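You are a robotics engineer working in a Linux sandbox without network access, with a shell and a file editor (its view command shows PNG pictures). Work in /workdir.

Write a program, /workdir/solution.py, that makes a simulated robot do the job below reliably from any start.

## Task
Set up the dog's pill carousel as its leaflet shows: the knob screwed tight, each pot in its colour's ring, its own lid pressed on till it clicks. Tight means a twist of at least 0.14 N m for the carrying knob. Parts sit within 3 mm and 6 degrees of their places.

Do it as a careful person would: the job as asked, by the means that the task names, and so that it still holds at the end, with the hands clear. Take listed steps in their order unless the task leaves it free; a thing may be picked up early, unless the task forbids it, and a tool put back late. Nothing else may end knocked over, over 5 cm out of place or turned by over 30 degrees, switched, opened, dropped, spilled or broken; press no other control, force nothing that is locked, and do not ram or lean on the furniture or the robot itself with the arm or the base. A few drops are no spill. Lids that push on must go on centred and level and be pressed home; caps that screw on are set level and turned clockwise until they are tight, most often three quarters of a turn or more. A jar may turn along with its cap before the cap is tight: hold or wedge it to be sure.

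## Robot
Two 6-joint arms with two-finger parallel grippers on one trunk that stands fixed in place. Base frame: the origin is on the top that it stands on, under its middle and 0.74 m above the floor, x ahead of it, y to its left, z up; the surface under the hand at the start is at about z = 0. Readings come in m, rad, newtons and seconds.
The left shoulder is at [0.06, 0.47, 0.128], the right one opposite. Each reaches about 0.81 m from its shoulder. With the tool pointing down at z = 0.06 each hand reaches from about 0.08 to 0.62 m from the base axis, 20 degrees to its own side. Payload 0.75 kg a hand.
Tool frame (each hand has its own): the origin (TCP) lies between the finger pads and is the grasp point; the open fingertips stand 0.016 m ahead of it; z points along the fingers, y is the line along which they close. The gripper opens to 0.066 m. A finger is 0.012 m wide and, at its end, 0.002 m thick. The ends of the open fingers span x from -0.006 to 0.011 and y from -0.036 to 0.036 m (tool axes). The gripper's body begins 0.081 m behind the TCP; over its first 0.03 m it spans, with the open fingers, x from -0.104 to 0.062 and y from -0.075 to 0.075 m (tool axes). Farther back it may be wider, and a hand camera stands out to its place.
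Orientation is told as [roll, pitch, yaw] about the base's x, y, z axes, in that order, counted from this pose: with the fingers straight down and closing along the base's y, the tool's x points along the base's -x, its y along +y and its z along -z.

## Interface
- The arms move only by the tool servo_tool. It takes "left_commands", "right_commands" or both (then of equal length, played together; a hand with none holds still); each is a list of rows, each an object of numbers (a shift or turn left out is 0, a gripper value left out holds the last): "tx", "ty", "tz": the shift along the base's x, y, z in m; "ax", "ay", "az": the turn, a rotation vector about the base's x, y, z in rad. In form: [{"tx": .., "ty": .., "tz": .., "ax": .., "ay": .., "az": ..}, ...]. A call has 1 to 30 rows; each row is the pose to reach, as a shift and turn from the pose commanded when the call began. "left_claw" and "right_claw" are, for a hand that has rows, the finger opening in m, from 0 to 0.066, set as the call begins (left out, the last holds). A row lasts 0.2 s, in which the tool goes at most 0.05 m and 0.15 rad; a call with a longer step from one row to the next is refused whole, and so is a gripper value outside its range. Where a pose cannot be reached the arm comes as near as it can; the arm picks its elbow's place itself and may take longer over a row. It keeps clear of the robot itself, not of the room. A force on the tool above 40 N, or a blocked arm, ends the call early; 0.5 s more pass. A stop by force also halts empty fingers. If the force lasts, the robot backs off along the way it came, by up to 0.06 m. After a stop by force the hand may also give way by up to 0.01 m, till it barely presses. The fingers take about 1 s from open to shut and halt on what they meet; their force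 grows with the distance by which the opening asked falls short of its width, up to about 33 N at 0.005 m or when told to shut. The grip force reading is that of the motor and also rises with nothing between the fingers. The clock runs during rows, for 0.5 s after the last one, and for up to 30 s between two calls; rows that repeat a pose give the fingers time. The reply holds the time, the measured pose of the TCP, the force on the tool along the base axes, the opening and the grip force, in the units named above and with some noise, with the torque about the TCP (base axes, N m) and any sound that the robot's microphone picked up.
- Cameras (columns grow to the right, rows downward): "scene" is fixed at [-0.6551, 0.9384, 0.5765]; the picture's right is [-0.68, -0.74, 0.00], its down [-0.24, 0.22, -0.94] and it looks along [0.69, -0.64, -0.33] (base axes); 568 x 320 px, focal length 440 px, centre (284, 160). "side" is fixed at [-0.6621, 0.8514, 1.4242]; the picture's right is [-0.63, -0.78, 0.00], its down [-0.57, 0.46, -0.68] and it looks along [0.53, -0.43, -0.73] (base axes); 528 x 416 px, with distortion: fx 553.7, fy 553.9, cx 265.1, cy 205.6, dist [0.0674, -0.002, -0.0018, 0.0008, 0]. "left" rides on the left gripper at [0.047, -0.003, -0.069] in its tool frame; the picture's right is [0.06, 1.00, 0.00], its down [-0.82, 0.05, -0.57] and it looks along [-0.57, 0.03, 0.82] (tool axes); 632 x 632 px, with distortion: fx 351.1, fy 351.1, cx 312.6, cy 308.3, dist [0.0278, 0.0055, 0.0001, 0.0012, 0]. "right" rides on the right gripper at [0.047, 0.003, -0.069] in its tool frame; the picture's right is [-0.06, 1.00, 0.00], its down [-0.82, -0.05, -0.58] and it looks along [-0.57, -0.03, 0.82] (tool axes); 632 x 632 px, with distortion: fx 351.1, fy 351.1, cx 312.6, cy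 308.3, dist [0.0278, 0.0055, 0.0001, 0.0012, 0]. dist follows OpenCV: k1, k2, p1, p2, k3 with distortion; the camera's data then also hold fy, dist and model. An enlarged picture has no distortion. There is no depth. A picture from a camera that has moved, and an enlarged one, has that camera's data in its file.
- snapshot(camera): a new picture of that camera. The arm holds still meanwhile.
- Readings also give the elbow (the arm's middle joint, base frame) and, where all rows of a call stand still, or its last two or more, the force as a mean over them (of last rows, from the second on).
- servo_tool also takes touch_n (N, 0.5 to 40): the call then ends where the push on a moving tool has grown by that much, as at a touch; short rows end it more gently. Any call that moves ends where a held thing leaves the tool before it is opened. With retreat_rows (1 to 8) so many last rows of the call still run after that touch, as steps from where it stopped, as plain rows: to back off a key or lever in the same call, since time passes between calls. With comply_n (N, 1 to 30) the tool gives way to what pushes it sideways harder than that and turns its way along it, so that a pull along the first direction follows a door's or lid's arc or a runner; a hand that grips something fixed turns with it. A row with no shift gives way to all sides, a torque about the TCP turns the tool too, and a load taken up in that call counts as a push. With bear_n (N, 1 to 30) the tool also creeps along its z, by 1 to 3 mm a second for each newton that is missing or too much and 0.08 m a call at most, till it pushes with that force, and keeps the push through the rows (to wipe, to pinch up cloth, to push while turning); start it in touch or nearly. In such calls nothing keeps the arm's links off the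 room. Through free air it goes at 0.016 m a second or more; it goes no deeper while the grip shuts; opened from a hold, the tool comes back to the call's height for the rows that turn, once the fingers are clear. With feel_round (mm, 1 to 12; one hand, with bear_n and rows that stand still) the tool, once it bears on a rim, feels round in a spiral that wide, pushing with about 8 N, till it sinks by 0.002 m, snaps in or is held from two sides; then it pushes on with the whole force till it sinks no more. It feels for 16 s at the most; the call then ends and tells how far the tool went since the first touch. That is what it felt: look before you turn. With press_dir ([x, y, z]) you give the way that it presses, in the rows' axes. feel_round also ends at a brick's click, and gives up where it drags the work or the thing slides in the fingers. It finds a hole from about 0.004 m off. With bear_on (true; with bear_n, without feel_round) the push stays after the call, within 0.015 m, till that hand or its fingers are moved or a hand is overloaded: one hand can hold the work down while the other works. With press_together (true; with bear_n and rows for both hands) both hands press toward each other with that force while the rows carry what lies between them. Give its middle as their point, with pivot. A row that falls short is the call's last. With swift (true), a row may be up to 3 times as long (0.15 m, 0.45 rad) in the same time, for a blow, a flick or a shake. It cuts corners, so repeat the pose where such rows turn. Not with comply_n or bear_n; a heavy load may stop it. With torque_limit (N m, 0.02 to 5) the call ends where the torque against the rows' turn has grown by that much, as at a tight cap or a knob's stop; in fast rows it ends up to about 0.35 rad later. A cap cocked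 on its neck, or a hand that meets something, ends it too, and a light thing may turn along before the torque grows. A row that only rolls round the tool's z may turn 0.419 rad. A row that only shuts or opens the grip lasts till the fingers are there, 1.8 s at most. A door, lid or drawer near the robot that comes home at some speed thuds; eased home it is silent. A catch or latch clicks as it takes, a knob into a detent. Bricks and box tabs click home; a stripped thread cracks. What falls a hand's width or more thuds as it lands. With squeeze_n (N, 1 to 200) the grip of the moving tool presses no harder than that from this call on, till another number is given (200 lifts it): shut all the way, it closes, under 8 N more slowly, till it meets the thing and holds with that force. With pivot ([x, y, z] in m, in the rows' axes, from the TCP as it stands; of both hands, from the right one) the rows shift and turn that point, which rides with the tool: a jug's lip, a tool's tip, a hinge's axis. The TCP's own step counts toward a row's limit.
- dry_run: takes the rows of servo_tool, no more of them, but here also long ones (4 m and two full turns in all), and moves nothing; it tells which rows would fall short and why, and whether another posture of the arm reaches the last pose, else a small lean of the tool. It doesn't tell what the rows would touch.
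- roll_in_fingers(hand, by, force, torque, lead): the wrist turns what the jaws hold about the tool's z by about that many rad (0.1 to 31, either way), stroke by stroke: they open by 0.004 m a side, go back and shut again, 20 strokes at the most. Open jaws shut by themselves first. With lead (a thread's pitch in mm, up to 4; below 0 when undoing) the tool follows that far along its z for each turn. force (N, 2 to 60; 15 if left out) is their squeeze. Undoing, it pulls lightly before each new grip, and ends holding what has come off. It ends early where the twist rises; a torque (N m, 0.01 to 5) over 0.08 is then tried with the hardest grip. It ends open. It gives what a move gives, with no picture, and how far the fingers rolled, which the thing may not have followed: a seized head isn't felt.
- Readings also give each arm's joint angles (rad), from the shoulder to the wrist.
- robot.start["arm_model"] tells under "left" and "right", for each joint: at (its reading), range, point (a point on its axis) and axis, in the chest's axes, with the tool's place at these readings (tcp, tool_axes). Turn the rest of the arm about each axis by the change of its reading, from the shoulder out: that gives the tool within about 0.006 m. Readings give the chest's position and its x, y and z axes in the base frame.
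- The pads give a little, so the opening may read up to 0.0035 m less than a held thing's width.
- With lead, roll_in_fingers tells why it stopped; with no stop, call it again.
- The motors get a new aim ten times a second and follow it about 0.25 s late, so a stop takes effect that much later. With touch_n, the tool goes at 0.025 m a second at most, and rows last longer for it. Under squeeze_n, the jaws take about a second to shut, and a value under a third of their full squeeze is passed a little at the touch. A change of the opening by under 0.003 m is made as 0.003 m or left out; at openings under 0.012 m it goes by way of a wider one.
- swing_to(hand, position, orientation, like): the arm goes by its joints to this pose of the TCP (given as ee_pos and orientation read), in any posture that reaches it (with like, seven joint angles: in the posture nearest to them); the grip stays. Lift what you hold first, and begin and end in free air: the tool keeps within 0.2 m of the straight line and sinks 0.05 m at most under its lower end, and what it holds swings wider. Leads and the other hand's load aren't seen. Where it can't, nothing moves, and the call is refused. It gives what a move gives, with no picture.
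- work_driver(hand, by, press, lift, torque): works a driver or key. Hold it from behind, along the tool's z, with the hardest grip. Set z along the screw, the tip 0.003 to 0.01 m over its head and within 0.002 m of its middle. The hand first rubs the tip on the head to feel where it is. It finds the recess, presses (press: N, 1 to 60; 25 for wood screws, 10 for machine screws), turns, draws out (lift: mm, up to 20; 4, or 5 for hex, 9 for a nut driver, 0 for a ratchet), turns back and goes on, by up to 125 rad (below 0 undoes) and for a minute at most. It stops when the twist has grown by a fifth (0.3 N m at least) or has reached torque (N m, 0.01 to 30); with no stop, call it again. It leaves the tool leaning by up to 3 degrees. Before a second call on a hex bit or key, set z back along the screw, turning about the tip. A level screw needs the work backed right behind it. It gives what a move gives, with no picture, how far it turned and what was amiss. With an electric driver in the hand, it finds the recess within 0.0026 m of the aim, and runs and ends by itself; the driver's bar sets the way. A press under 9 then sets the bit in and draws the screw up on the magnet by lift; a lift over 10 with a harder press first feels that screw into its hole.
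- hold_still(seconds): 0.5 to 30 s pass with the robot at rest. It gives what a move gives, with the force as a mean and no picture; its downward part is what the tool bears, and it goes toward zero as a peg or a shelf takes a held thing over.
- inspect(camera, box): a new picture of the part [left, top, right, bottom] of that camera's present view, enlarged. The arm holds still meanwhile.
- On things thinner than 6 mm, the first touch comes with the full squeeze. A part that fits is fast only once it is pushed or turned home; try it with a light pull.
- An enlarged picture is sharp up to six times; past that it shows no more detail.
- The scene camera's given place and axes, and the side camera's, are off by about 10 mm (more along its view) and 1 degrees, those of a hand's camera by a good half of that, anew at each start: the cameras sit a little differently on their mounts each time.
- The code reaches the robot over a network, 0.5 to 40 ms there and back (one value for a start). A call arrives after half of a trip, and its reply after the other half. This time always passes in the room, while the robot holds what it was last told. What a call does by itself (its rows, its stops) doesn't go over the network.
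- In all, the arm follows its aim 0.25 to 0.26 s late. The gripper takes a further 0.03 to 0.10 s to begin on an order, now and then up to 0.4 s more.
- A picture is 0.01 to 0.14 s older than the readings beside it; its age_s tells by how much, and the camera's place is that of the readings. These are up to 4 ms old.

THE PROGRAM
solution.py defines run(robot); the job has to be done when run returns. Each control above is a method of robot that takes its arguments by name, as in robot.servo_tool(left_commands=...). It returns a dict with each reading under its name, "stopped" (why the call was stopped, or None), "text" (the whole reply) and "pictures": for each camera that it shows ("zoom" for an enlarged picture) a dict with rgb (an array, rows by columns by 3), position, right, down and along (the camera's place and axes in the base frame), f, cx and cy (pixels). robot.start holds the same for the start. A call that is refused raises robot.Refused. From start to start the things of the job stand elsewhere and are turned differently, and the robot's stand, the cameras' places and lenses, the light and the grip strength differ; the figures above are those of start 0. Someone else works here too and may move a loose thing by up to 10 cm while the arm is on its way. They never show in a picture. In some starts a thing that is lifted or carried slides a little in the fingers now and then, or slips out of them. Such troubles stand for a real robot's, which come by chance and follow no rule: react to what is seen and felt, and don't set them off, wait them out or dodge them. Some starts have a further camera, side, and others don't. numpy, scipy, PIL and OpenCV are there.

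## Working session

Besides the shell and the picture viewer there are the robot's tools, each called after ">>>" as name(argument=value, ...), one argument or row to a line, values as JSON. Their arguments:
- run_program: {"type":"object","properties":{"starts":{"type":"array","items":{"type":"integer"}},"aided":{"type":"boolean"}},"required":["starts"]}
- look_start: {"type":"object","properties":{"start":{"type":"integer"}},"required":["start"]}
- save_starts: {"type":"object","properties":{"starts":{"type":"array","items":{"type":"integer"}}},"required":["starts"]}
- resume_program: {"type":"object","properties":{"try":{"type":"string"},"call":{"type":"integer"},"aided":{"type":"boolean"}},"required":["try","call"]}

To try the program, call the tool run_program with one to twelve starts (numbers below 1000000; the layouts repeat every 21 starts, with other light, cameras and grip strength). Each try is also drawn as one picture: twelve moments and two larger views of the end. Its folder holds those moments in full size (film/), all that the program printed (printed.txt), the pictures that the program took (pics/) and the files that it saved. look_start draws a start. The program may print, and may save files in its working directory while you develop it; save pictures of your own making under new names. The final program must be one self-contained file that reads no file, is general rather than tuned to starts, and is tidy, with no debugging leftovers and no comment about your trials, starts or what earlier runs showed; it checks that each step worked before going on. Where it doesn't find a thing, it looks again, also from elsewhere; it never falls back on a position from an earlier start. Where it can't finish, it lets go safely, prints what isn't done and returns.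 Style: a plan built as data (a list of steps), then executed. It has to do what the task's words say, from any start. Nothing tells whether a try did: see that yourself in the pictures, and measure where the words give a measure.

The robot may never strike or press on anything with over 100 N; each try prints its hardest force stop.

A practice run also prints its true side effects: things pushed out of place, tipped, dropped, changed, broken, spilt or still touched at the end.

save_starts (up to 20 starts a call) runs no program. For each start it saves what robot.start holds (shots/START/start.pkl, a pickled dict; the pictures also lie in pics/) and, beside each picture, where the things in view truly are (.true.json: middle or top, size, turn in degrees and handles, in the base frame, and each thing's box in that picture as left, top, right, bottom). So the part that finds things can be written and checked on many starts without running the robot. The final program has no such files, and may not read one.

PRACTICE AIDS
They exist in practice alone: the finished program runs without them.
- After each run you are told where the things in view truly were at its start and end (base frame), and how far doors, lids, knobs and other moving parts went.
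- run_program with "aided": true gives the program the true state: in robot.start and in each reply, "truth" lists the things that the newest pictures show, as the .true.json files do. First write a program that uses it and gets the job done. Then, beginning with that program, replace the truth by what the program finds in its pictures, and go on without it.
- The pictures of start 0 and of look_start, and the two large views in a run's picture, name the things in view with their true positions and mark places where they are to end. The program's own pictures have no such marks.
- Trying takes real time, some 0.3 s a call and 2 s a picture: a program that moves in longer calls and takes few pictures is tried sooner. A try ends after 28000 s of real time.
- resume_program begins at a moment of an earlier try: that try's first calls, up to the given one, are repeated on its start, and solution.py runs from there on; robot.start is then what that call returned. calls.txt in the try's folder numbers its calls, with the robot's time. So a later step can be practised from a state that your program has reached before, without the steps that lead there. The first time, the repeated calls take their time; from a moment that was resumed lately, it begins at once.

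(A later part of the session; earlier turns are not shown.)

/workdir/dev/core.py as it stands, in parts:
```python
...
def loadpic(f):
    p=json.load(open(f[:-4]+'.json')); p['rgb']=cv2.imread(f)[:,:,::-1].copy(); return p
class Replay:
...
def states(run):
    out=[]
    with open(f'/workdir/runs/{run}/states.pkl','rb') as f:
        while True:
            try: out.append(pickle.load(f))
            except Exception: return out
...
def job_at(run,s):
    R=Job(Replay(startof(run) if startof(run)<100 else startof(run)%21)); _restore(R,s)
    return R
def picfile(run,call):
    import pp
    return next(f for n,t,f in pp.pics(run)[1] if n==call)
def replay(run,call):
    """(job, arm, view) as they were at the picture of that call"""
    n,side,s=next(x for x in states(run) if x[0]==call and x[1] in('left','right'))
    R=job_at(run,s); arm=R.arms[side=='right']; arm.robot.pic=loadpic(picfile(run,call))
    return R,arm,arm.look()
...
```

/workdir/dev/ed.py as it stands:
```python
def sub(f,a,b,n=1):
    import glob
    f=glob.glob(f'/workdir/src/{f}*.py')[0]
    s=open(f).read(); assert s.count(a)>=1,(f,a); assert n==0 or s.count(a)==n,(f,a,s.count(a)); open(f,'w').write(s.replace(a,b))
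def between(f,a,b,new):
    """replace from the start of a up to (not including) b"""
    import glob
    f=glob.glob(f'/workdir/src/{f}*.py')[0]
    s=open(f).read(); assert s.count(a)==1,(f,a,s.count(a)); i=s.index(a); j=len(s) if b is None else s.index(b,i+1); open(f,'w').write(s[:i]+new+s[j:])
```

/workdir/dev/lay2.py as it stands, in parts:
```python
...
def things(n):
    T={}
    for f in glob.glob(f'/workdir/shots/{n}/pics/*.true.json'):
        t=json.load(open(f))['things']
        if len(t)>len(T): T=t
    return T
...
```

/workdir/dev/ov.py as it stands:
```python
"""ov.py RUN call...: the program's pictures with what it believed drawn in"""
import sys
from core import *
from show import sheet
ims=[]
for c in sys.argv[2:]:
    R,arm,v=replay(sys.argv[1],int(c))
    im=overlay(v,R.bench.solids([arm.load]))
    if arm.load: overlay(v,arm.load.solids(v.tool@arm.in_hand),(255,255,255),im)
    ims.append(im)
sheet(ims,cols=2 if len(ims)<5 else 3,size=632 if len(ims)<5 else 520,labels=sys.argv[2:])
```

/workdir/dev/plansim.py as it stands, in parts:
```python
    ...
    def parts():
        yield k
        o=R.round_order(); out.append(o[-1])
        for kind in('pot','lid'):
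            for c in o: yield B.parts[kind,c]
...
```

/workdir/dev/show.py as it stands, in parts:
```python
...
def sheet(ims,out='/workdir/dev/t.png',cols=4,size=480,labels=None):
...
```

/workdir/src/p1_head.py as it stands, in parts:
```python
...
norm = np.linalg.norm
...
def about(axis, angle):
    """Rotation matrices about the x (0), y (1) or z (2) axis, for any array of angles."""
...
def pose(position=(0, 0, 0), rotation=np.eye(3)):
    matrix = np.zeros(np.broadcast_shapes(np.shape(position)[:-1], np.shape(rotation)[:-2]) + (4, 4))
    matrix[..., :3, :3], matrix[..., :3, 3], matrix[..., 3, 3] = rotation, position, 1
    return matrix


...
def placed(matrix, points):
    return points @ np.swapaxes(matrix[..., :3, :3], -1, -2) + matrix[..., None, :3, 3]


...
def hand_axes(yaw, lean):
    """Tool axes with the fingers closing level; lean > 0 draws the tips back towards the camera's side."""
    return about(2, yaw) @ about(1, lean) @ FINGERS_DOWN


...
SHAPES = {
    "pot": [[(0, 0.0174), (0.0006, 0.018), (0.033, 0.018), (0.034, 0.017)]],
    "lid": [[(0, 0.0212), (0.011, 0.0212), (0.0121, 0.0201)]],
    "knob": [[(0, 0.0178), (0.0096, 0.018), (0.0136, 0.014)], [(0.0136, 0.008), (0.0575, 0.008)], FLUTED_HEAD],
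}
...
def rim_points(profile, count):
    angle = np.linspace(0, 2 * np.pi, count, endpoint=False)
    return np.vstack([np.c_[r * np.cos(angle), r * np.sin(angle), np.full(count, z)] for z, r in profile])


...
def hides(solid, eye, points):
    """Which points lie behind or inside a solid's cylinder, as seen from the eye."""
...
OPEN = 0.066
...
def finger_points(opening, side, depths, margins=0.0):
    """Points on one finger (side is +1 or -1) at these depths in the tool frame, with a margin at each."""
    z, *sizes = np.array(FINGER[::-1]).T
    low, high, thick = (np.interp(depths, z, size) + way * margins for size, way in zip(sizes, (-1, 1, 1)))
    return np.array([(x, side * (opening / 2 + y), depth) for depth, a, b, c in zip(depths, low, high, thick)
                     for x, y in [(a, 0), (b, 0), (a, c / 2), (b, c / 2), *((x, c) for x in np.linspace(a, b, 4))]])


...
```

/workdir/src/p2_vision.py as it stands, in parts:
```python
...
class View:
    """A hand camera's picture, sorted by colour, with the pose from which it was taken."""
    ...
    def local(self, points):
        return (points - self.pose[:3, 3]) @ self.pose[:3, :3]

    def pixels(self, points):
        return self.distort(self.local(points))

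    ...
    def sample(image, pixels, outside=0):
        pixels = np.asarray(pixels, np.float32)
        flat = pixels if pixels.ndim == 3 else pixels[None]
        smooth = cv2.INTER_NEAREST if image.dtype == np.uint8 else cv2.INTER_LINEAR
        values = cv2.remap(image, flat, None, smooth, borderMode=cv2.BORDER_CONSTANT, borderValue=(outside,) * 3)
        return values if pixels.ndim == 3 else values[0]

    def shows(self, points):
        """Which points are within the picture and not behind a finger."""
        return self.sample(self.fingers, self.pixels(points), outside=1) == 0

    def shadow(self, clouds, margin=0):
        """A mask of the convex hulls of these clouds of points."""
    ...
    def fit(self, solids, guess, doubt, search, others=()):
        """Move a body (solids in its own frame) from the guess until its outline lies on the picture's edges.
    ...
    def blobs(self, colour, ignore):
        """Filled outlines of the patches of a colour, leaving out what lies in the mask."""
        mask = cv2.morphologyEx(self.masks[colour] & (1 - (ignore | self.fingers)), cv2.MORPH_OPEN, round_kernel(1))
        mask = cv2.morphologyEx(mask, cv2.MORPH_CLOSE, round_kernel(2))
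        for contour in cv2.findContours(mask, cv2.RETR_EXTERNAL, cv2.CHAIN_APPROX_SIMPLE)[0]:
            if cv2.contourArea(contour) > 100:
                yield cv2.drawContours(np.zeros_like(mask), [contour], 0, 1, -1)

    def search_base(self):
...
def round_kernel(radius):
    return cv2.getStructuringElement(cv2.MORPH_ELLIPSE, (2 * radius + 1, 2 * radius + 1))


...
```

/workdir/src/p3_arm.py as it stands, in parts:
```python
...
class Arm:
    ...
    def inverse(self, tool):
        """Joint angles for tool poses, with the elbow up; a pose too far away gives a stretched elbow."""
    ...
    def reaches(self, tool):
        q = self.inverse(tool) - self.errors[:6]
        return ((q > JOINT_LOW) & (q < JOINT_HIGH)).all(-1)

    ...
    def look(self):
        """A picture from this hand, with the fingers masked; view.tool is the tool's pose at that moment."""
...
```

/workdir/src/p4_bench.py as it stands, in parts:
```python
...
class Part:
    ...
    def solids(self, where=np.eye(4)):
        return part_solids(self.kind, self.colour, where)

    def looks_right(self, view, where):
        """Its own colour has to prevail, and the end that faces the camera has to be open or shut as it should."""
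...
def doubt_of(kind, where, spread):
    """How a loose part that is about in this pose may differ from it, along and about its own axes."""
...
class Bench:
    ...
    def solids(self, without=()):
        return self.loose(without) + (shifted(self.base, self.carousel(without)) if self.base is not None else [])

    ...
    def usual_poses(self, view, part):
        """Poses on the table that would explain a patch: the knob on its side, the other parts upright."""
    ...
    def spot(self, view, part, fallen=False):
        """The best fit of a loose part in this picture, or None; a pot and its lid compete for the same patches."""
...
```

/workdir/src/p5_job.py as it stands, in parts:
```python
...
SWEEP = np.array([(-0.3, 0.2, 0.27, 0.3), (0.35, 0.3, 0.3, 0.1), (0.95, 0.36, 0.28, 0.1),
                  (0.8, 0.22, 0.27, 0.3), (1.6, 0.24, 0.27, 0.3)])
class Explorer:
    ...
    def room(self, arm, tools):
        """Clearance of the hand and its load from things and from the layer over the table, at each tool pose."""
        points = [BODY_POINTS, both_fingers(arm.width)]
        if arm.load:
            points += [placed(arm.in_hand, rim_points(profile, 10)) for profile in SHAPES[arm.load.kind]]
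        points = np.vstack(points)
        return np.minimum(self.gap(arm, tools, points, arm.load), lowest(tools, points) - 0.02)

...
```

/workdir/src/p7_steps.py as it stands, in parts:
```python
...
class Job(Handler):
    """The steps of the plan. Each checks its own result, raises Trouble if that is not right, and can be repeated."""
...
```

View /workdir/dev/o.png

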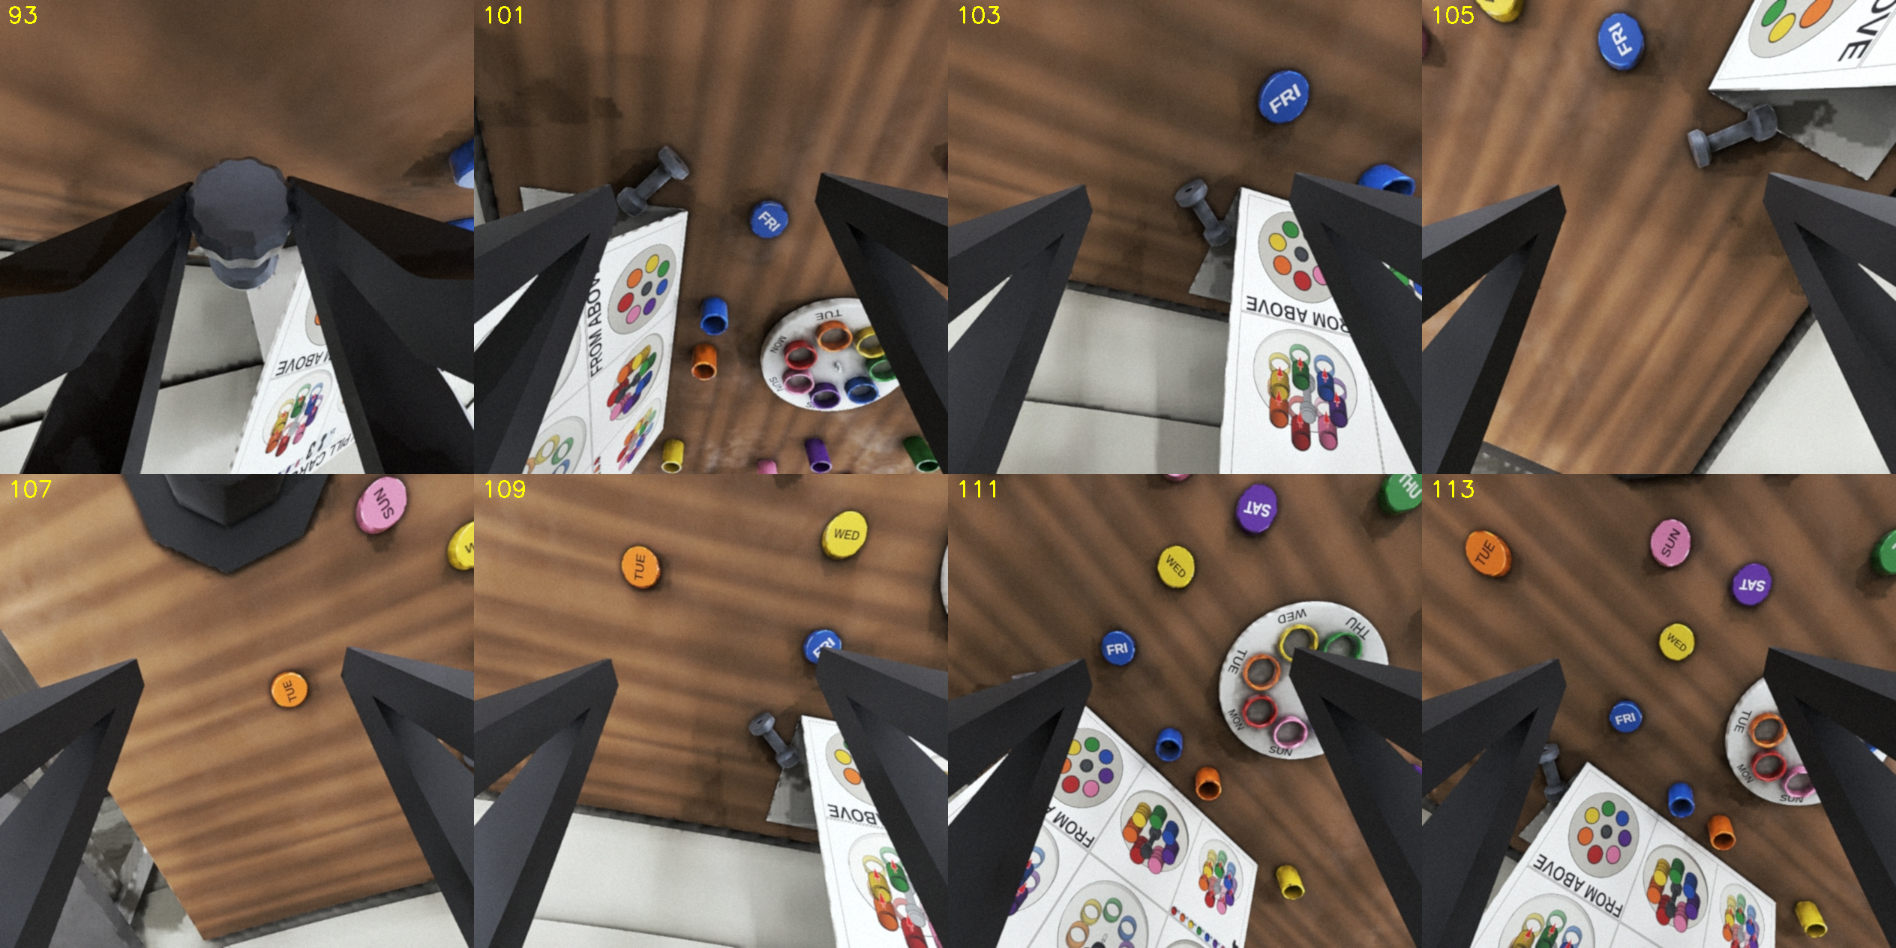

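```bash
cd /workdir && sed -n '1,76p' runs/034_start124/out.txt | cut -c1-250; sed -n '470,520p' runs/034_start124/out.txt | cut -c1-220
```

```text
STEP calibrate the arms 0
  anchor False None [ 0.5 -0.6 -0.1 -2.4 -2.5  0.2]
  anchor False None [-0.   0.5 -0.7 -0.   0.2 -0. ]
  #4  #6  #8  #10  #12  #14calib left 0.75 0.19 [ 0.1917 -0.0058] [-1.6  -0.    1.49  0.06  2.   -0.02]
  #16calib left 0.85 0.29 [ 0.1799 -0.0127] [-1.53  0.05  2.09  0.95  0.43  1.97]
  #20calib left 0.76 0.38 [ 0.1772 -0.0142] [-1.24 -0.22  2.07 -0.24  0.51 -2.8 ]
  #23calib left 0.74 0.7 [ 0.1806 -0.014 ] [-1.15  1.17  0.31 -0.29  1.93  2.25]
  #26calib left 0.8 0.71 [ 0.1805 -0.0145] [-1.38  1.04  0.47  0.07  1.82 -2.76]
  #29calib left 0.77 1.29 [ 0.1796 -0.0151] [-1.01  0.15  1.94 -0.63  0.69  1.14]
  #31calib left 0.74 2.03 [ 0.1795 -0.0152] [-0.75  0.53  1.19 -0.79  1.55 -1.37]
  #34calib left 0.87 2.04 [ 0.1795 -0.0151] [-1.4   0.6   1.24  0.13  1.15  2.39]
  #37calib left 0.78 1.99 [ 0.1794 -0.0152] [-1.91  0.11  1.8   0.63  1.1  -1.47]
  #39  #41  #43  #45calib right 0.74 0.23 [ 0.1859 -0.0279] [ 0.95  0.29  1.09 -0.08  1.85  0.01]
  #48calib right 0.76 0.33 [ 0.1934 -0.0288] [ 1.16 -0.12  2.23  0.58  0.29  2.39]
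  #52calib right 0.78 0.65 [ 0.1922 -0.0272] [ 1.51 -0.09  2.2  -0.88  0.43 -1.97]
  #55calib right 0.81 0.79 [ 0.1917 -0.0273] [ 1.94 -0.03  1.94 -0.63  1.11  1.5 ]
  #57calib right 0.73 1.2 [ 0.192  -0.0288] [ 1.36  1.1   0.23 -0.09  2.02  2.73]
  #60calib right 0.72 1.23 [ 0.192 -0.029] [ 1.25  0.89  0.23 -0.    2.01 -2.93]
  #62calib right 0.66 1.25 [ 0.1922 -0.0291] [ 0.7  -0.18  2.06  0.61  1.01 -1.33]
  #64calib right 0.84 1.23 [ 0.1922 -0.0288] [ 1.29  0.4   1.32 -0.05  1.23 -2.87]
  #67calib right 0.84 1.25 [ 0.1922 -0.0289] [1.22 0.45 1.44 0.11 1.07 2.57]
agree [-0.01648827  0.0466875 ] 23.649390660314214
  #69  #71  #73  #75calib left 0.73 0.25 [ 0.19   -0.0152] [-0.95  0.28  1.1  -0.    1.87 -0.04]
  #78calib left 0.87 0.29 [ 0.179  -0.0109] [-1.53  0.07  2.07  0.93  0.44  1.96]
  #82calib left 0.76 0.34 [ 0.177  -0.0133] [-1.24 -0.22  2.05 -0.25  0.51 -2.79]
  #85calib left 0.79 0.42 [ 0.179  -0.0138] [-1.03  0.13  1.96 -0.63  0.67  1.13]
  #87calib left 0.82 0.76 [ 0.1795 -0.015 ] [-1.29  1.07  0.43 -0.05  1.83  2.87]
  #90calib left 0.81 0.69 [ 0.1796 -0.015 ] [-1.38  1.05  0.46  0.07  1.82 -2.76]
  #93calib left 0.75 0.73 [ 0.1794 -0.0149] [-1.91  0.12  1.79  0.63  1.1  -1.48]
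  #96calib left 0.86 0.73 [ 0.1794 -0.0149] [-1.41  0.28  1.27  0.16  1.22  2.74]
  #99calib left 0.72 1.0 [ 0.1793 -0.015 ] [-0.76  0.22  1.62 -0.83  1.21 -1.53]
agree [-0.01670409  0.04714626] 24.378644636754586
  #101  #103  #105  #107calib right 0.73 0.26 [ 0.1878 -0.0306] [0.95 0.28 1.1  0.   1.88 0.01]
  #110calib right 0.73 0.34 [ 0.1937 -0.0283] [ 1.54 -0.08  2.19 -0.9   0.44 -1.94]
  #114calib right 0.77 0.52 [ 0.1925 -0.0276] [ 1.13 -0.11  2.22  0.67  0.31  2.3 ]
  #116calib right 0.77 1.11 [ 0.1924 -0.0285] [ 1.36  1.06  0.26 -0.09  2.    2.74]
  #119calib right 0.69 1.07 [ 0.1923 -0.0286] [ 1.25  0.92  0.2  -0.01  2.02 -2.93]
  #122calib right 0.82 1.02 [ 0.192  -0.0285] [ 1.93 -0.03  1.94 -0.63  1.1   1.49]
  #124calib right 0.71 1.1 [ 0.1921 -0.0285] [ 0.7  -0.17  2.06  0.6   1.02 -1.31]
  #126calib right 0.83 1.03 [ 0.1921 -0.0285] [ 1.29  0.41  1.31 -0.05  1.23 -2.88]
  #129calib right 0.84 1.04 [ 0.1922 -0.0285] [1.22 0.46 1.44 0.11 1.07 2.56]
agree [-0.01619518  0.04646593] 22.940507656290645
STEP survey the table 129
  #131  #133  #135  #137  #139  #142  #144  #146  #148  #150  #152  #154  #156  #158  #160  #163  #165  #167  #169  #171  #174  #176  #178  found the green pot [0.02  0.124 0.017] [-0.  0.  1.] 0.66
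  #180  #182  #184  #186  found the blue pot [-0.026  0.205  0.017] [-0.  0.  1.] 0.8
[ 0.1922 -0.0285 -0.    ] [('the red pot', [0.334, 0.111, 0.017]), ('the orange pot', None), ('the yellow pot', [0.24, 0.269, 0.017]), ('the green pot', [0.02, 0.124, 0.017]), ('the blue pot', [-0.026, 0.205, 0.017]), ('the purple pot', [0.12, 0.249,
STEP have the base within reach 186
STEP screw the knob tight 186
  ideal right 0.0
the knob relay right 0.18 lean 1.57 at [ 0.378 -0.374  0.016] to [ 0.44  -0.423  0.027] q [[0.3, 0.35, 1.91, -0.03, 0.92, 2.59], [0.14, 0.47, 1.72, -0.05, 0.95, 1.58]] t 441.9
  #190  refit 0.85 220 [0.3 0.3 0.5 6.8 2.6 0. ]
    settle [-0.4  0.1  1.2] 0.7
  #193  refit 0.82 289 [-0.6  0.2  0.3  3.4  4.9  0. ]
    settle [ 0.  -0.  -0.1] 0.2
  at grip [-0.   0.   0.1  1.1 -3.6  1. ] 0.046
  #196  refit 0.74 161 [-0.3 -1.3 -0.6 -4.2  3.2  0. ]
  #198  held 0.94 0.9 160 [-0.1 -0.   0.   0.8  2.3  0. ] 0.0144
  #200  held 0.96 0.95 160 [ 0.1 -0.1  0.1  0.1 -4.4  0. ] 0.0144
    settle [-0.1 -0.1 -0.6] 0.3
  down [ 0.  -0.3  0.1 -1.9  2.4 -3.2] [-0.3, -1.7, 5.5]
  before [ 440.1 -422.9   26.7]
  let go [ 440.2 -422.9   26.7] [-0.1 -0.   0.   2.  -0.  -1. ] 0.046
  lifted [-0.4 -0.6  1.4  3.   0.1  2.8]
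  ideal right 0.0
the knob relay right 2.45 lean 1.4 at [ 0.44  -0.419  0.016] to [ 0.446 -0.368  0.069] q [[0.33, 0.41, 1.86, -0.34, 0.77, -1.15], [-0.09, 1.07, 1.11, 0.91, 2.07, -2.43]] t 488.3
  #209  refit 0.24 212 [ -0.2   0.3   0.5 121.6  -0.3   0. ]
    settle [ 0.6 -1.1  0. ] 1.2
  #212  refit 0.76 257 [-1.  -0.  -0.1  1.7 -2.3 -0. ]
    settle [ 0.7 -0.8  0.3] 1.1
    settle [-0.1  1.  -0.2] 1.1
    settle [ 0.6 -1.6 -0.3] 1.8
    settle [-0.2 -0.6  0.1] 0.6
  at grip [ 0.5  0.3 -0.1  0.3  2.4  1.8] 0.062
  #218  refit 0.62 212 [-0.7 -0.9  0.4  2.6 -0.2  0. ]
  #220  held 0.0 0.34 208 [   4.9    9.2    3.3   -3.3 -288.9   -0.1] 0.027
  SLID
  #691  base 0.66 786 [-0.2  0.   0.1 -0.  -0.7 -1.5]
  seat the purple lid 0.8 76 [-0.4  0.   0.6  3.3 -2.   0. ] True
STEP press the pink lid on 691
  ideal left 0.55
the pink lid direct right 0.64 lean 0.0 at [ 0.317 -0.235  0.006] to [0.212 0.034 0.063] q [[0.74, 0.4, 1.86, -0.0, 0.88, -0.13], [1.28, 0.87, 0.92, -0.0, 1.36, -2.47]] t 1317.4
  #695  refit 0.94 126 [ 1.  -0.9 -0.   0.5  0.6  0. ]
    settle [-0.7 -0.   0.8] 0.7
  #698  refit 0.95 165 [ 0.  -0.4 -0.3  0.9  1.3  0. ]
    settle [-0.7 -0.6 -1.1] 1.2
    settle [ 0.5 -0.1  1.1] 0.8
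  at grip [-0.3 -0.5 -1.1  1.5 -2.3 -2.4] 0.066
  #702  refit 0.9 119 [-0.5 -0.4  0.   0.6  0.5  0. ]
  #704  held 0.97 0.98 119 [-0.  -0.   0.1  4.6 11.7  0. ] 0.0411
  #707  held 0.84 0.81 80 [  0.   -0.    0.1  -0.4 -30.6   0. ] 0.0411
  base 0.05 612 [ -0.2   1.7   0.2   0.1   0.2 -12. ]
  base again 0.21 579 [   0.7    0.4    1.3   -0.6    3.3 -341.2]
TROUBLE press the pink lid on the base is not where it was 1365.2 
STEP press the pink lid on 707
  anchor False None [ 3.2 -3.2  4.6 -0.1  0.7  0.1]
  anchor False None [ 0.4  0.4 -1.9 -0.7 -5.8  0.2]
  #712  #714  found base [ 0.193 -0.028  0.   ] 0.36
  before [ 293.1 -174.9   23.5]
  anchor False None [ 0.1 -0.5  0.3  0.1  3.1  0.3]
  let go [ 293.  -175.1   23.5] [ 0.  0.  0. -0.  0. -0.] 0.066
  lifted [ 1.1 -0.8  1.9  3.   5.3  4.1]
  ideal left 0.55
the pink lid direct right 0.64 lean 0.0 at [ 0.291 -0.178  0.006] to [0.227 0.019 0.064] q [[0.9, 0.46, 1.76, -0.0, 0.91, 0.03], [1.24, 0.83, 0.98, 0.0, 1.33, -2.45]] t 1389.0
  #722  refit 0.96 125 [-0.2  0.8 -0.3  0.2  0.3 -0. ]
    settle [1.  1.2 1.5] 1.8
  #725  refit 0.89 165 [ 0.1  0.   0.1  1.   0.8 -0. ]
    settle [ 0.   0.4 -0.3] 0.3
  at grip [-0.3  0.2  0.3 -2.2  6.3 -4.3] 0.066
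  #728  refit 0.94 118 [-0.6  0.3  0.3  1.2  0.3  0. ]
  #730  held 0.96 0.95 118 [-0.  -0.   0.1  4.8 10.4  0. ] 0.0411
  #733  held 0.81 0.84 80 [ 0.1 -0.   0.1 -0.3 -7.2  0. ] 0.0411
  base 0.62 590 [ 0.  -0.3  0.4 -2.1 -1.3  1.1]
    settle [-0.1  0.5  0.3] 0.5
  over [-0.1  0.5 21.3]
  #735  held 0.92 0.9 71 [ 0.1 -0.   0.  -1.4 -8.9  0. ] 0.0411
  base 0.57 646 [ 0.1 -0.4  0.  -1.8 -0.7  1. ]
    settle [ 0.5  0.1 -0.4] 0.5
  over [ 0.5  0.1 11.6]
  enter [1.7 0.5 7.7] [1.1, 1.5, 10.2]
  rest [2.1 1.  7.5] [0.4, -0.6, 6.6]
  #740  held 0.89 0.89 70 [ 0.1 -0.  -0.  -1.1 -2.7  0. ] 0.0411
  base 0.57 652 [-0.2  0.2 -0.   0.1 -0.2  0.1]
    settle [-0.5  0.9  2.2] 1.5
    settle [-1.4  0.2 -0.1] 1.5
    settle [-0.1  0.4 -0.2] 0.4
  over [-0.1  0.4 11.8]
  enter [ 1.4 -0.3  3.7] [0.5, 0.1, 1.3]
```

```bash
cd /workdir/dev && python ov.py 034_start124 218 220 257 259 707 714 && ls -t *.png | head -2; cat show.py
```

```text
  pic -1
  pic -1
  pic -1
  pic -1
  pic -1
  pic -1
t.png
o.png
import numpy as np,cv2,pickle,sys
def sheet(ims,out='/workdir/dev/t.png',cols=4,size=480,labels=None):
    t=[]
    for i,im in enumerate(ims):
        k=size/max(im.shape[:2]); im=cv2.resize(np.ascontiguousarray(im),None,fx=k,fy=k,interpolation=cv2.INTER_AREA)
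        if im.ndim==2: im=np.dstack([im]*3)
        im=cv2.copyMakeBorder(im[:,:,::-1],0,size-im.shape[0],0,size-im.shape[1],0)
        cv2.putText(im,str(labels[i] if labels else i),(4,16),0,.5,(255,255,0),1,cv2.LINE_AA); t.append(im)
    cols=min(cols,len(t))
    while len(t)%cols: t.append(t[0]*0)
    cv2.imwrite(out,np.vstack([np.hstack(t[i:i+cols]) for i in range(0,len(t),cols)]))
```

View /workdir/dev/t.png

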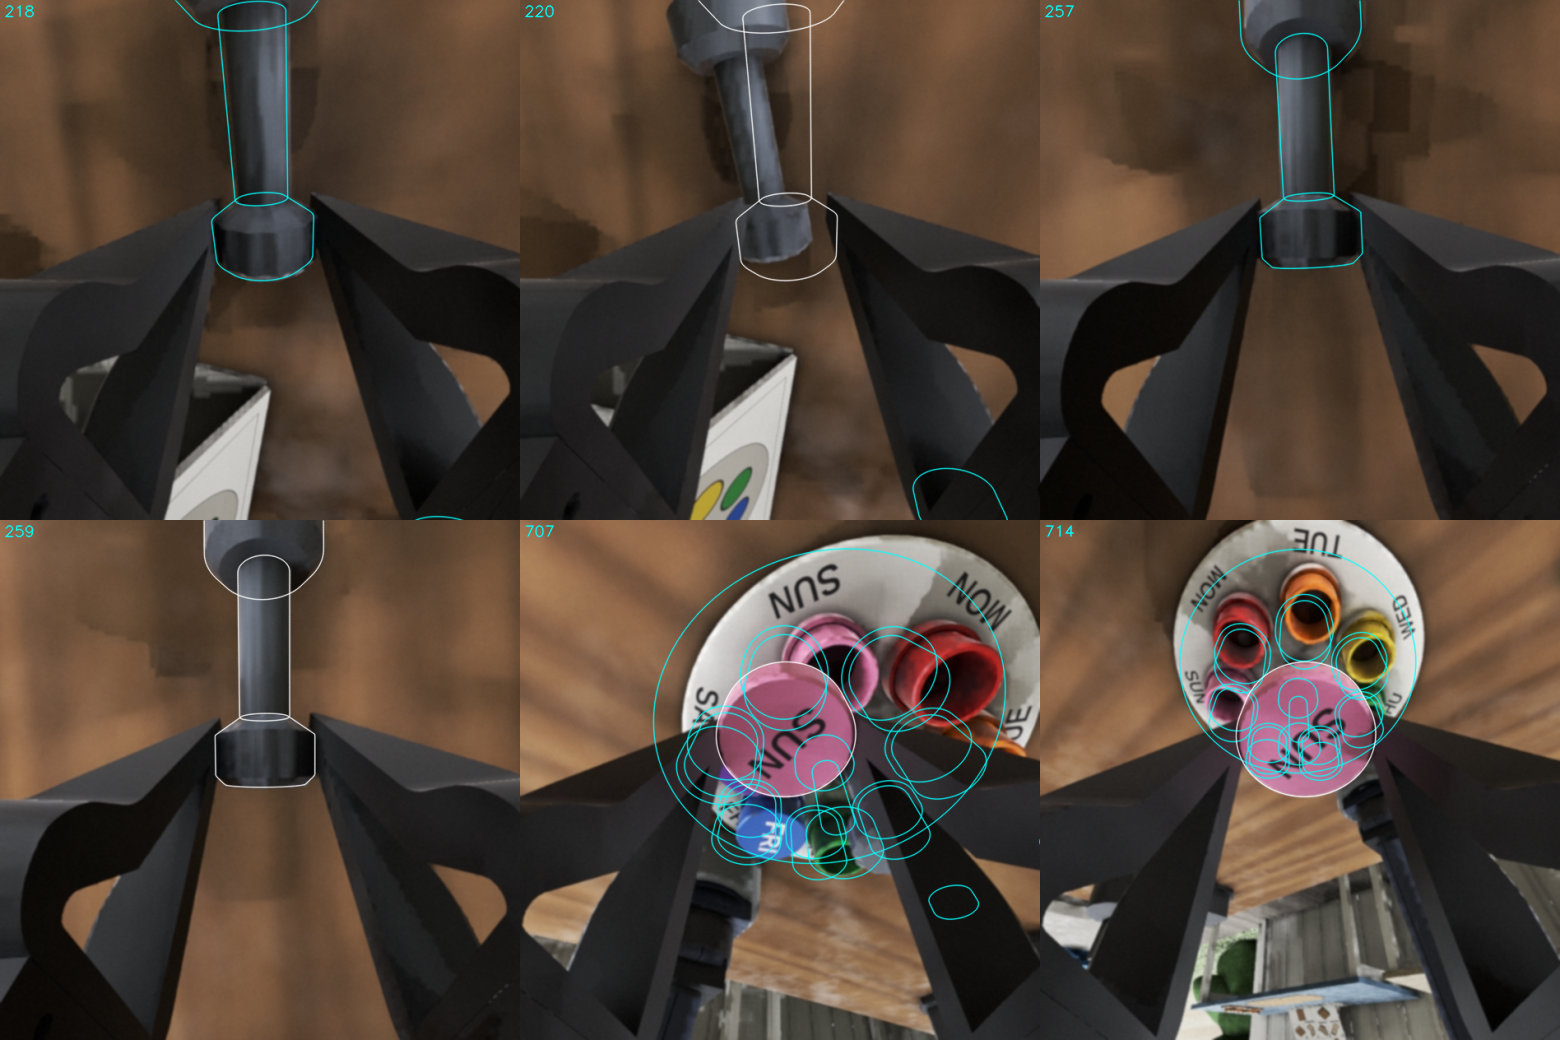

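```bash
cd /workdir && grep -H "^agree" runs/03[034]*/out.txt runs/029*/out.txt| sed 's/runs\///; s/\/out.txt:agree//' | awk '{printf "%s %.1f; ", $1, $NF}'; echo; for f in runs/03[34]*/out.txt; do sed -n '/STEP survey/,/STEP have/p' $f | grep -o "found the [a-z]* [a-z]* \[[^]]*\]\|'the [a-z ]*', None" | tr '\n' ';' | sed "s|^|$(basename $(dirname $f)) |"; echo; done | grep start; cat dev/lay2.py
```

```text
030_start44 2.3; 030_start45 2.5; 030_start50 2.8; 030_start51 6.9; 030_start52 6.3; 030_start53 1.7; 030_start55 1.3; 030_start57 0.3; 030_start58 7.6; 030_start60 0.9; 030_start62 3.5; 033_start63 44.1; 033_start63 0.3; 033_start64 2.6; 033_start67 3.4; 033_start68 1.4; 033_start69 1.8; 033_start70 0.7; 033_start71 4.3; 033_start72 7.1; 033_start76 1.6; 033_start78 0.2; 033_start79 10.9; 033_start83 3.0; 034_start107 2.2; 034_start108 1.1; 034_start110 1.2; 034_start112 0.2; 034_start115 4.0; 034_start116 3.4; 034_start117 4.8; 034_start118 1.1; 034_start119 4.2; 034_start122 0.7; 034_start123 0.8; 034_start124 23.6; 034_start124 24.4; 034_start124 22.9; 029_start23 1.5; 029_start24 1.2; 029_start30 3.8; 029_start31 9.5; 029_start34 3.9; 029_start37 6.7; 029_start39 0.5; 029_start41 5.0; 
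033_start68 found the orange pot [0.428 0.37  0.017];
034_start110 found the pink lid [ 0.161 -0.274  0.006];
034_start119 found the orange pot [-0.103  0.167  0.017];
034_start124 found the green pot [0.02  0.124 0.017];found the blue pot [-0.026  0.205  0.017];'the orange pot', None;
from core import *
def things(n):
    T={}
    for f in glob.glob(f'/workdir/shots/{n}/pics/*.true.json'):
        t=json.load(open(f))['things']
        if len(t)>len(T): T=t
    return T
if __name__=='__main__':
  for n in range(40):
    T=things(n); st=pickle.load(open(f'/workdir/shots/{n}/start.pkl','rb'))
    sh=[np.array(st['arm_model'][s]['point'][1])+st['chest position'] for s in('left','right')]
    b=np.array(T[0]['centre']); P=np.array([t['centre'] for t in T[1:]])
    d=np.array([norm((P-s)[:,:2],axis=1) for s in sh]).min(0)
    print(n,len(T),T[0]['name'][:6],b[:2],'sh',np.round(sh[0],3),[round(norm((b-s)[:2]),3) for s in sh],'gap',np.sort(norm((P-b)[:,:2],axis=1)-.106-.02)[:3].round(3),'far',d.max().round(3),'near',d.min().round(3),'knob',T[-1]['centre'][:2],T[-1]['tilt'])
```

```bash
cd /workdir/dev && cat > cover.py <<'E'
from core import *
from lay2 import things
import matplotlib
E
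python - <<'E'
from core import *
from lay2 import things
P=np.array([t['centre'] for n in range(21) for t in things(n)[1:]])
print(P.min(0),P.max(0))
r=Replay(0); J=Job(r)
def cover(SW):
    xs,ys=np.arange(-.25,.7,.005),np.arange(-.75,.75,.005)
    G=np.stack(np.meshgrid(xs,ys,[.017]),-1)[:,:,0]; cnt=np.zeros(G.shape[:2])
    for arm in J.arms:
        for az,rad,h,lean in SW:
            ax=about(2,az*arm.inward); T=pose(arm.shoulder*[1,1,0]+ax@[rad,0,h],ax@hand_axes(0,lean))
            v=View(r.start['pictures'][arm.side]); v.pose=T@arm.mount
            d=np.linspace(.016,-.081,12); v.fingers=v.shadow([placed(T,finger_points(OPEN,s,d)) for s in(1,-1)],4)
            ok=np.ones(G.shape[:2],bool)
            for dx,dy in((.02,0),(-.02,0),(0,.02),(0,-.02)):
                Q=G+[dx,dy,0]; ok&=(v.sample(v.fingers,v.pixels(Q),outside=1)==0)&(v.local(Q)[...,2]>0)
            for f in J.bench.fixtures: ok&=~hides(f,v.pose[:3,3],G.reshape(-1,3)).reshape(ok.shape)
            cnt+=ok&(norm(v.local(G),axis=2)<.6)
            if arm.side=='left': print(az,arm.reaches(T),J.room(arm,T[None]).round(3),arm.inverse(T).round(2))
    im=cv2.applyColorMap((np.minimum(cnt,4)*63).astype(np.uint8),cv2.COLORMAP_VIRIDIS); im=cv2.resize(im,None,fx=3,fy=3,interpolation=0)
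    for p in P: cv2.circle(im,(int((p[0]+.25)*600),int((p[1]+.75)*600)),3,(0,0,255),-1)
    return im
J.bench.backdrop[:]=.6
a=cover(SWEEP); b=cover(np.r_[SWEEP,[(2.1,.24,.27,.45)]]); c=cover(np.r_[[(-1.0,.22,.27,.45)],SWEEP,[(2.0,.28,.27,.3)]])
cv2.imwrite('o.png',np.hstack([a,b,c]))
E
rm cover.py
```

```text
[-0.103 -0.596  0.006] [0.596 0.421 0.017]
-0.3 True [0.157] [ 0.3  -0.13  1.6  -0.    1.97 -0.  ]
0.35 True [0.114] [-0.35  0.09  1.26  0.    1.89  0.  ]
0.95 True [0.226] [-0.95  0.28  1.1  -0.    1.86 -0.  ]
0.8 True [0.173] [-0.8  -0.06  1.54 -0.    1.96  0.  ]
1.6 True [0.098] [-1.6   0.    1.48 -0.    1.96 -0.  ]
-0.3 True [0.157] [ 0.3  -0.13  1.6  -0.    1.97 -0.  ]
0.35 True [0.114] [-0.35  0.09  1.26  0.    1.89  0.  ]
0.95 True [0.226] [-0.95  0.28  1.1  -0.    1.86 -0.  ]
0.8 True [0.173] [-0.8  -0.06  1.54 -0.    1.96  0.  ]
1.6 True [0.098] [-1.6   0.    1.48 -0.    1.96 -0.  ]
2.1 True [0.063] [-2.1   0.09  1.42  0.    2.08  0.  ]
-1.0 True [0.173] [ 1.    0.02  1.49  0.    2.07 -0.  ]
-0.3 True [0.157] [ 0.3  -0.13  1.6  -0.    1.97 -0.  ]
0.35 True [0.114] [-0.35  0.09  1.26  0.    1.89  0.  ]
0.95 True [0.226] [-0.95  0.28  1.1  -0.    1.86 -0.  ]
0.8 True [0.173] [-0.8  -0.06  1.54 -0.    1.96  0.  ]
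1.6 True [0.098] [-1.6   0.    1.48 -0.    1.96 -0.  ]
2.0 True [0.016] [-2.    0.13  1.34  0.    1.97  0.  ]
```

View /workdir/dev/o.png

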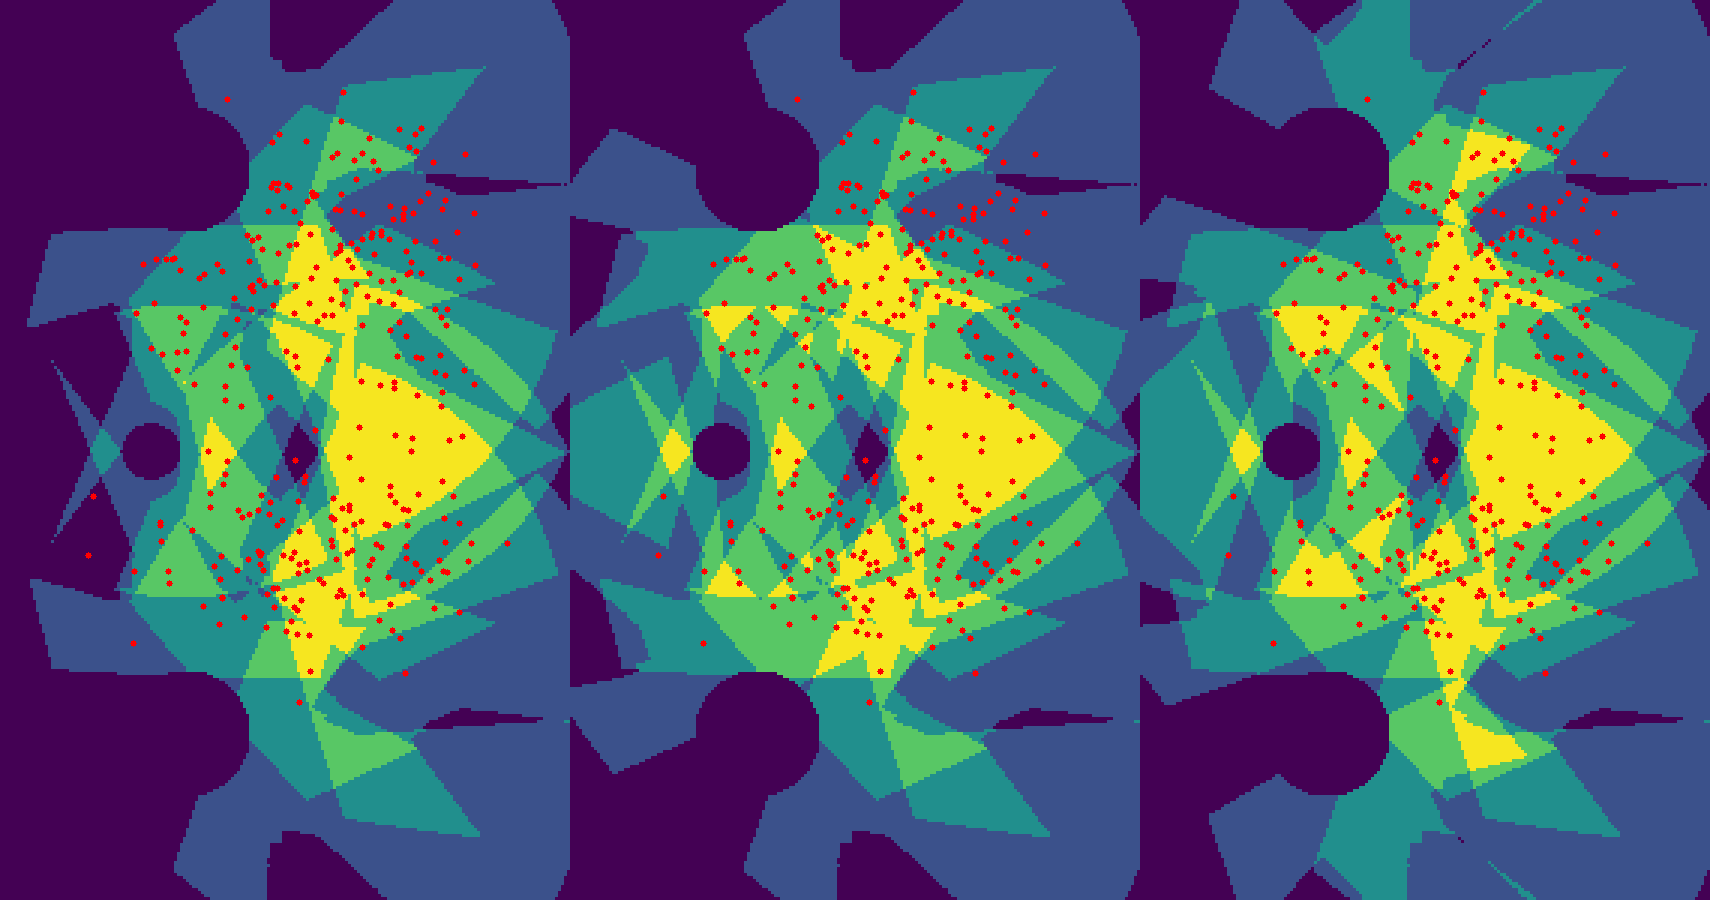

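```bash
cd /workdir/dev && python - <<'E' 2>&1 | grep -v "^  pic"
from core import *
from show import sheet
run='034_start124'; ims=[]; labs=[]
for c in [s[0] for s in states(run) if s[1]=='left' and (140<s[0]<187 or 489<s[0]<527)]:
    R,arm,v=replay(run,c); p=np.array([[-0.031,0.322,0.017]]); px=v.pixels(p)[0]
    if v.local(p)[0,2]>0 and (px>-10).all() and (px<640).all() and v.shows(p)[0]:
        part=R.bench.parts['pot','orange']; g=list(R.bench.usual_poses(v,part)); f=R.bench.spot(v,part)
        ff=v.fit(part.solids(),pose(p[0]*[1,1,0]),doubt_of('pot',np.eye(4),.01),.008)
        print(c,px.round(),len(g),f and f.support,'direct',round(ff.support,2),ff.count,part.looks_right(v,ff.pose),norm(v.local(p)).round(2))
        im=cv2.copyMakeBorder((v.image*255).astype(np.uint8),60,60,60,60,0); x,y=px.astype(int)+60
        m=cv2.copyMakeBorder(np.dstack([v.masks['orange'],v.masks['table'],v.masks['yellow']])*255,60,60,60,60,0)
        ims+=[im[y-50:y+50,x-50:x+50],m[y-50:y+50,x-50:x+50]]; labs+=[c,c]
sheet(ims,cols=6,size=250,labels=labs)
E
```

```text
150 [214. 110.] 2 None direct 0.95 55 True 0.35
160 [253. 101.] 1 None direct 0.9 52 True 0.36
186 [119.  29.] 2 0.9999999999795919 direct 0.98 49 True 0.41
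498 [259. 171.] 0 None direct 0.87 45 True 0.36
526 [259. 196.] 1 0.909090909070248 direct 0.89 44 True 0.35
```

View /workdir/dev/t.png

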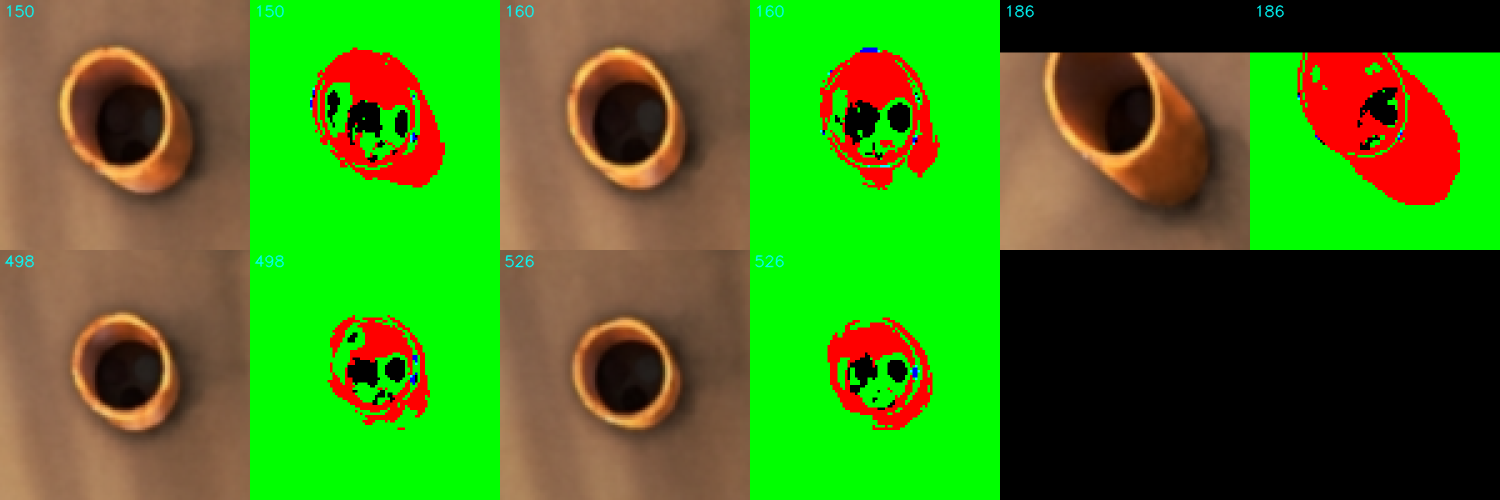

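```bash
cd /workdir/dev && cat > recall.py <<'E'
"""recall.py [kinds]: how often loose parts that are in view are found in the survey pictures of earlier runs"""
import sys,collections,core
from core import *
from multiprocessing import Pool
core.log=lambda *a:None
kinds=sys.argv[1].split(',')
def one(run):
    cv2.setNumThreads(1)
    S=states(run); tags=[s[1] for s in S]
    try: i=tags.index('survey the table'); j=tags.index('have the base within reach')
    except ValueError: return []
    ref=S[j][2]['parts']; out=[]
    for n,side,s in S[i+1:j]:
        if side not in('left','right'): continue
        R=job_at(run,s); arm=R.arms[side=='right']; arm.robot.pic=loadpic(picfile(run,n)); v=arm.look()
        for k,p in R.bench.parts.items():
            if p.kind not in kinds or ref[k]['pose'] is None: continue
            T=ref[k]['pose']; pts=np.vstack([placed(T,rim_points(pr,12)) for pr in SHAPES[p.kind]])
            vis=v.shows(pts).mean() if (v.local(pts)[:,2]>0).all() else 0; d=norm(v.local(T[:3,3]))
            t0=time.time(); f=R.bench.spot(v,p); dt=time.time()-t0
            err=None if f is None else norm((f.pose-T)[:3,3])
            out.append((run,n,k,vis,d,err,f and f.support,dt))
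    return out
if __name__=='__main__':
    runs=[os.path.basename(d) for d in sorted(glob.glob('/workdir/runs/03[034]_*'))]
    rows=sum(Pool(2).map(one,runs),[])
    c=collections.defaultdict(lambda:[0,0,0])
    for run,n,k,vis,d,err,sup,dt in rows:
        good=err is not None and err<.03
        if vis>.9 and d<.5:
            c[k][0]+=1; c[k][1]+=good
            if not good and len(sys.argv)>2: print('miss',run,n,k,round(d,2))
        elif good: c[k][2]+=1
        if err is not None and not good: print('FALSE',run,n,k,round(err,3),round(sup,2),round(vis,2))
    for k,(a,b,e) in c.items(): print(k,f'{b}/{a} +{e}',end='; ')
    print('\ntime',round(np.mean([r[-1] for r in rows]),3))
E
ls ../shots | wc -l; time OMP_NUM_THREADS=1 python recall.py pot,lid,knob
```

```text
100
FALSE 030_start50 76 ('lid', 'red') 0.486 0.53 0.0
FALSE 034_start119 92 ('lid', 'yellow') 0.518 0.6 0.0
('lid', 'red') 90/90 +18; ('lid', 'orange') 76/76 +28; ('lid', 'blue') 81/81 +21; ('knob', 'grey') 69/72 +10; ('pot', 'blue') 74/74 +32; ('lid', 'green') 75/76 +13; ('lid', 'pink') 89/93 +11; ('pot', 'red') 107/107 +36; ('pot', 'yellow') 90/90 +39; ('pot', 'green') 79/85 +35; ('pot', 'pink') 86/93 +32; ('lid', 'yellow') 84/84 +20; ('lid', 'purple') 76/77 +19; ('pot', 'purple') 95/96 +30; ('pot', 'orange') 70/72 +37; 
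time 0.023
real	1m20.315s
user	2m36.535s
sys	0m0.857s
```

```bash
cd /workdir/dev && cp -r ../src ../src_bak_034 && python - <<'E'
from ed import *
sub('p2','''        mask = cv2.morphologyEx(self.masks[colour] & (1 - (ignore | self.fingers)), cv2.MORPH_OPEN, round_kernel(1))
        mask = cv2.morphologyEx(mask, cv2.MORPH_CLOSE, round_kernel(2))
        for contour in cv2.findContours(mask, cv2.RETR_EXTERNAL, cv2.CHAIN_APPROX_SIMPLE)[0]:
            if cv2.contourArea(contour) > 100:
                yield cv2.drawContours(np.zeros_like(mask), [contour], 0, 1, -1)
''','''        mask = cv2.morphologyEx(self.masks[colour] & (1 - (ignore | self.fingers)), cv2.MORPH_CLOSE, round_kernel(2))
        mask = cv2.morphologyEx(mask, cv2.MORPH_OPEN, round_kernel(1))
        for contour in cv2.findContours(mask, cv2.RETR_EXTERNAL, cv2.CHAIN_APPROX_SIMPLE)[0]:
            hull = cv2.convexHull(contour)
            if cv2.contourArea(contour) > 100:
                yield cv2.drawContours(np.zeros_like(mask), [contour], 0, 1, -1)
            if 100 < cv2.contourArea(contour) < 0.8 * cv2.contourArea(hull):
                yield cv2.drawContours(np.zeros_like(mask), [hull], 0, 1, -1)
''')
E
OMP_NUM_THREADS=1 python recall.py pot,lid,knob v
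```

```text
miss 030_start44 80 ('pot', 'pink') 0.5
FALSE 030_start50 76 ('lid', 'red') 0.486 0.53 0.0
miss 030_start50 84 ('pot', 'green') 0.39
miss 030_start53 70 ('lid', 'pink') 0.36
miss 030_start55 82 ('pot', 'purple') 0.35
miss 030_start58 93 ('lid', 'purple') 0.4
miss 030_start58 95 ('pot', 'green') 0.48
miss 030_start60 65 ('knob', 'grey') 0.48
miss 033_start69 77 ('pot', 'green') 0.35
miss 033_start70 77 ('pot', 'pink') 0.42
miss 033_start70 79 ('pot', 'pink') 0.49
miss 033_start71 73 ('knob', 'grey') 0.35
miss 034_start110 67 ('lid', 'pink') 0.37
miss 034_start115 81 ('pot', 'green') 0.37
miss 034_start118 68 ('lid', 'green') 0.38
FALSE 034_start119 92 ('lid', 'yellow') 0.518 0.6 0.0
miss 034_start123 66 ('knob', 'grey') 0.48
miss 034_start124 150 ('pot', 'green') 0.38
miss 034_start124 186 ('pot', 'green') 0.46
('lid', 'red') 90/90 +25; ('lid', 'orange') 76/76 +28; ('lid', 'blue') 81/81 +27; ('knob', 'grey') 69/72 +10; ('pot', 'blue') 74/74 +33; ('lid', 'green') 75/76 +15; ('lid', 'pink') 91/93 +11; ('pot', 'red') 107/107 +36; ('pot', 'yellow') 90/90 +39; ('pot', 'green') 79/85 +36; ('pot', 'pink') 90/93 +33; ('lid', 'yellow') 84/84 +21; ('lid', 'purple') 76/77 +24; ('pot', 'purple') 95/96 +32; ('pot', 'orange') 72/72 +38; 
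time 0.027
```

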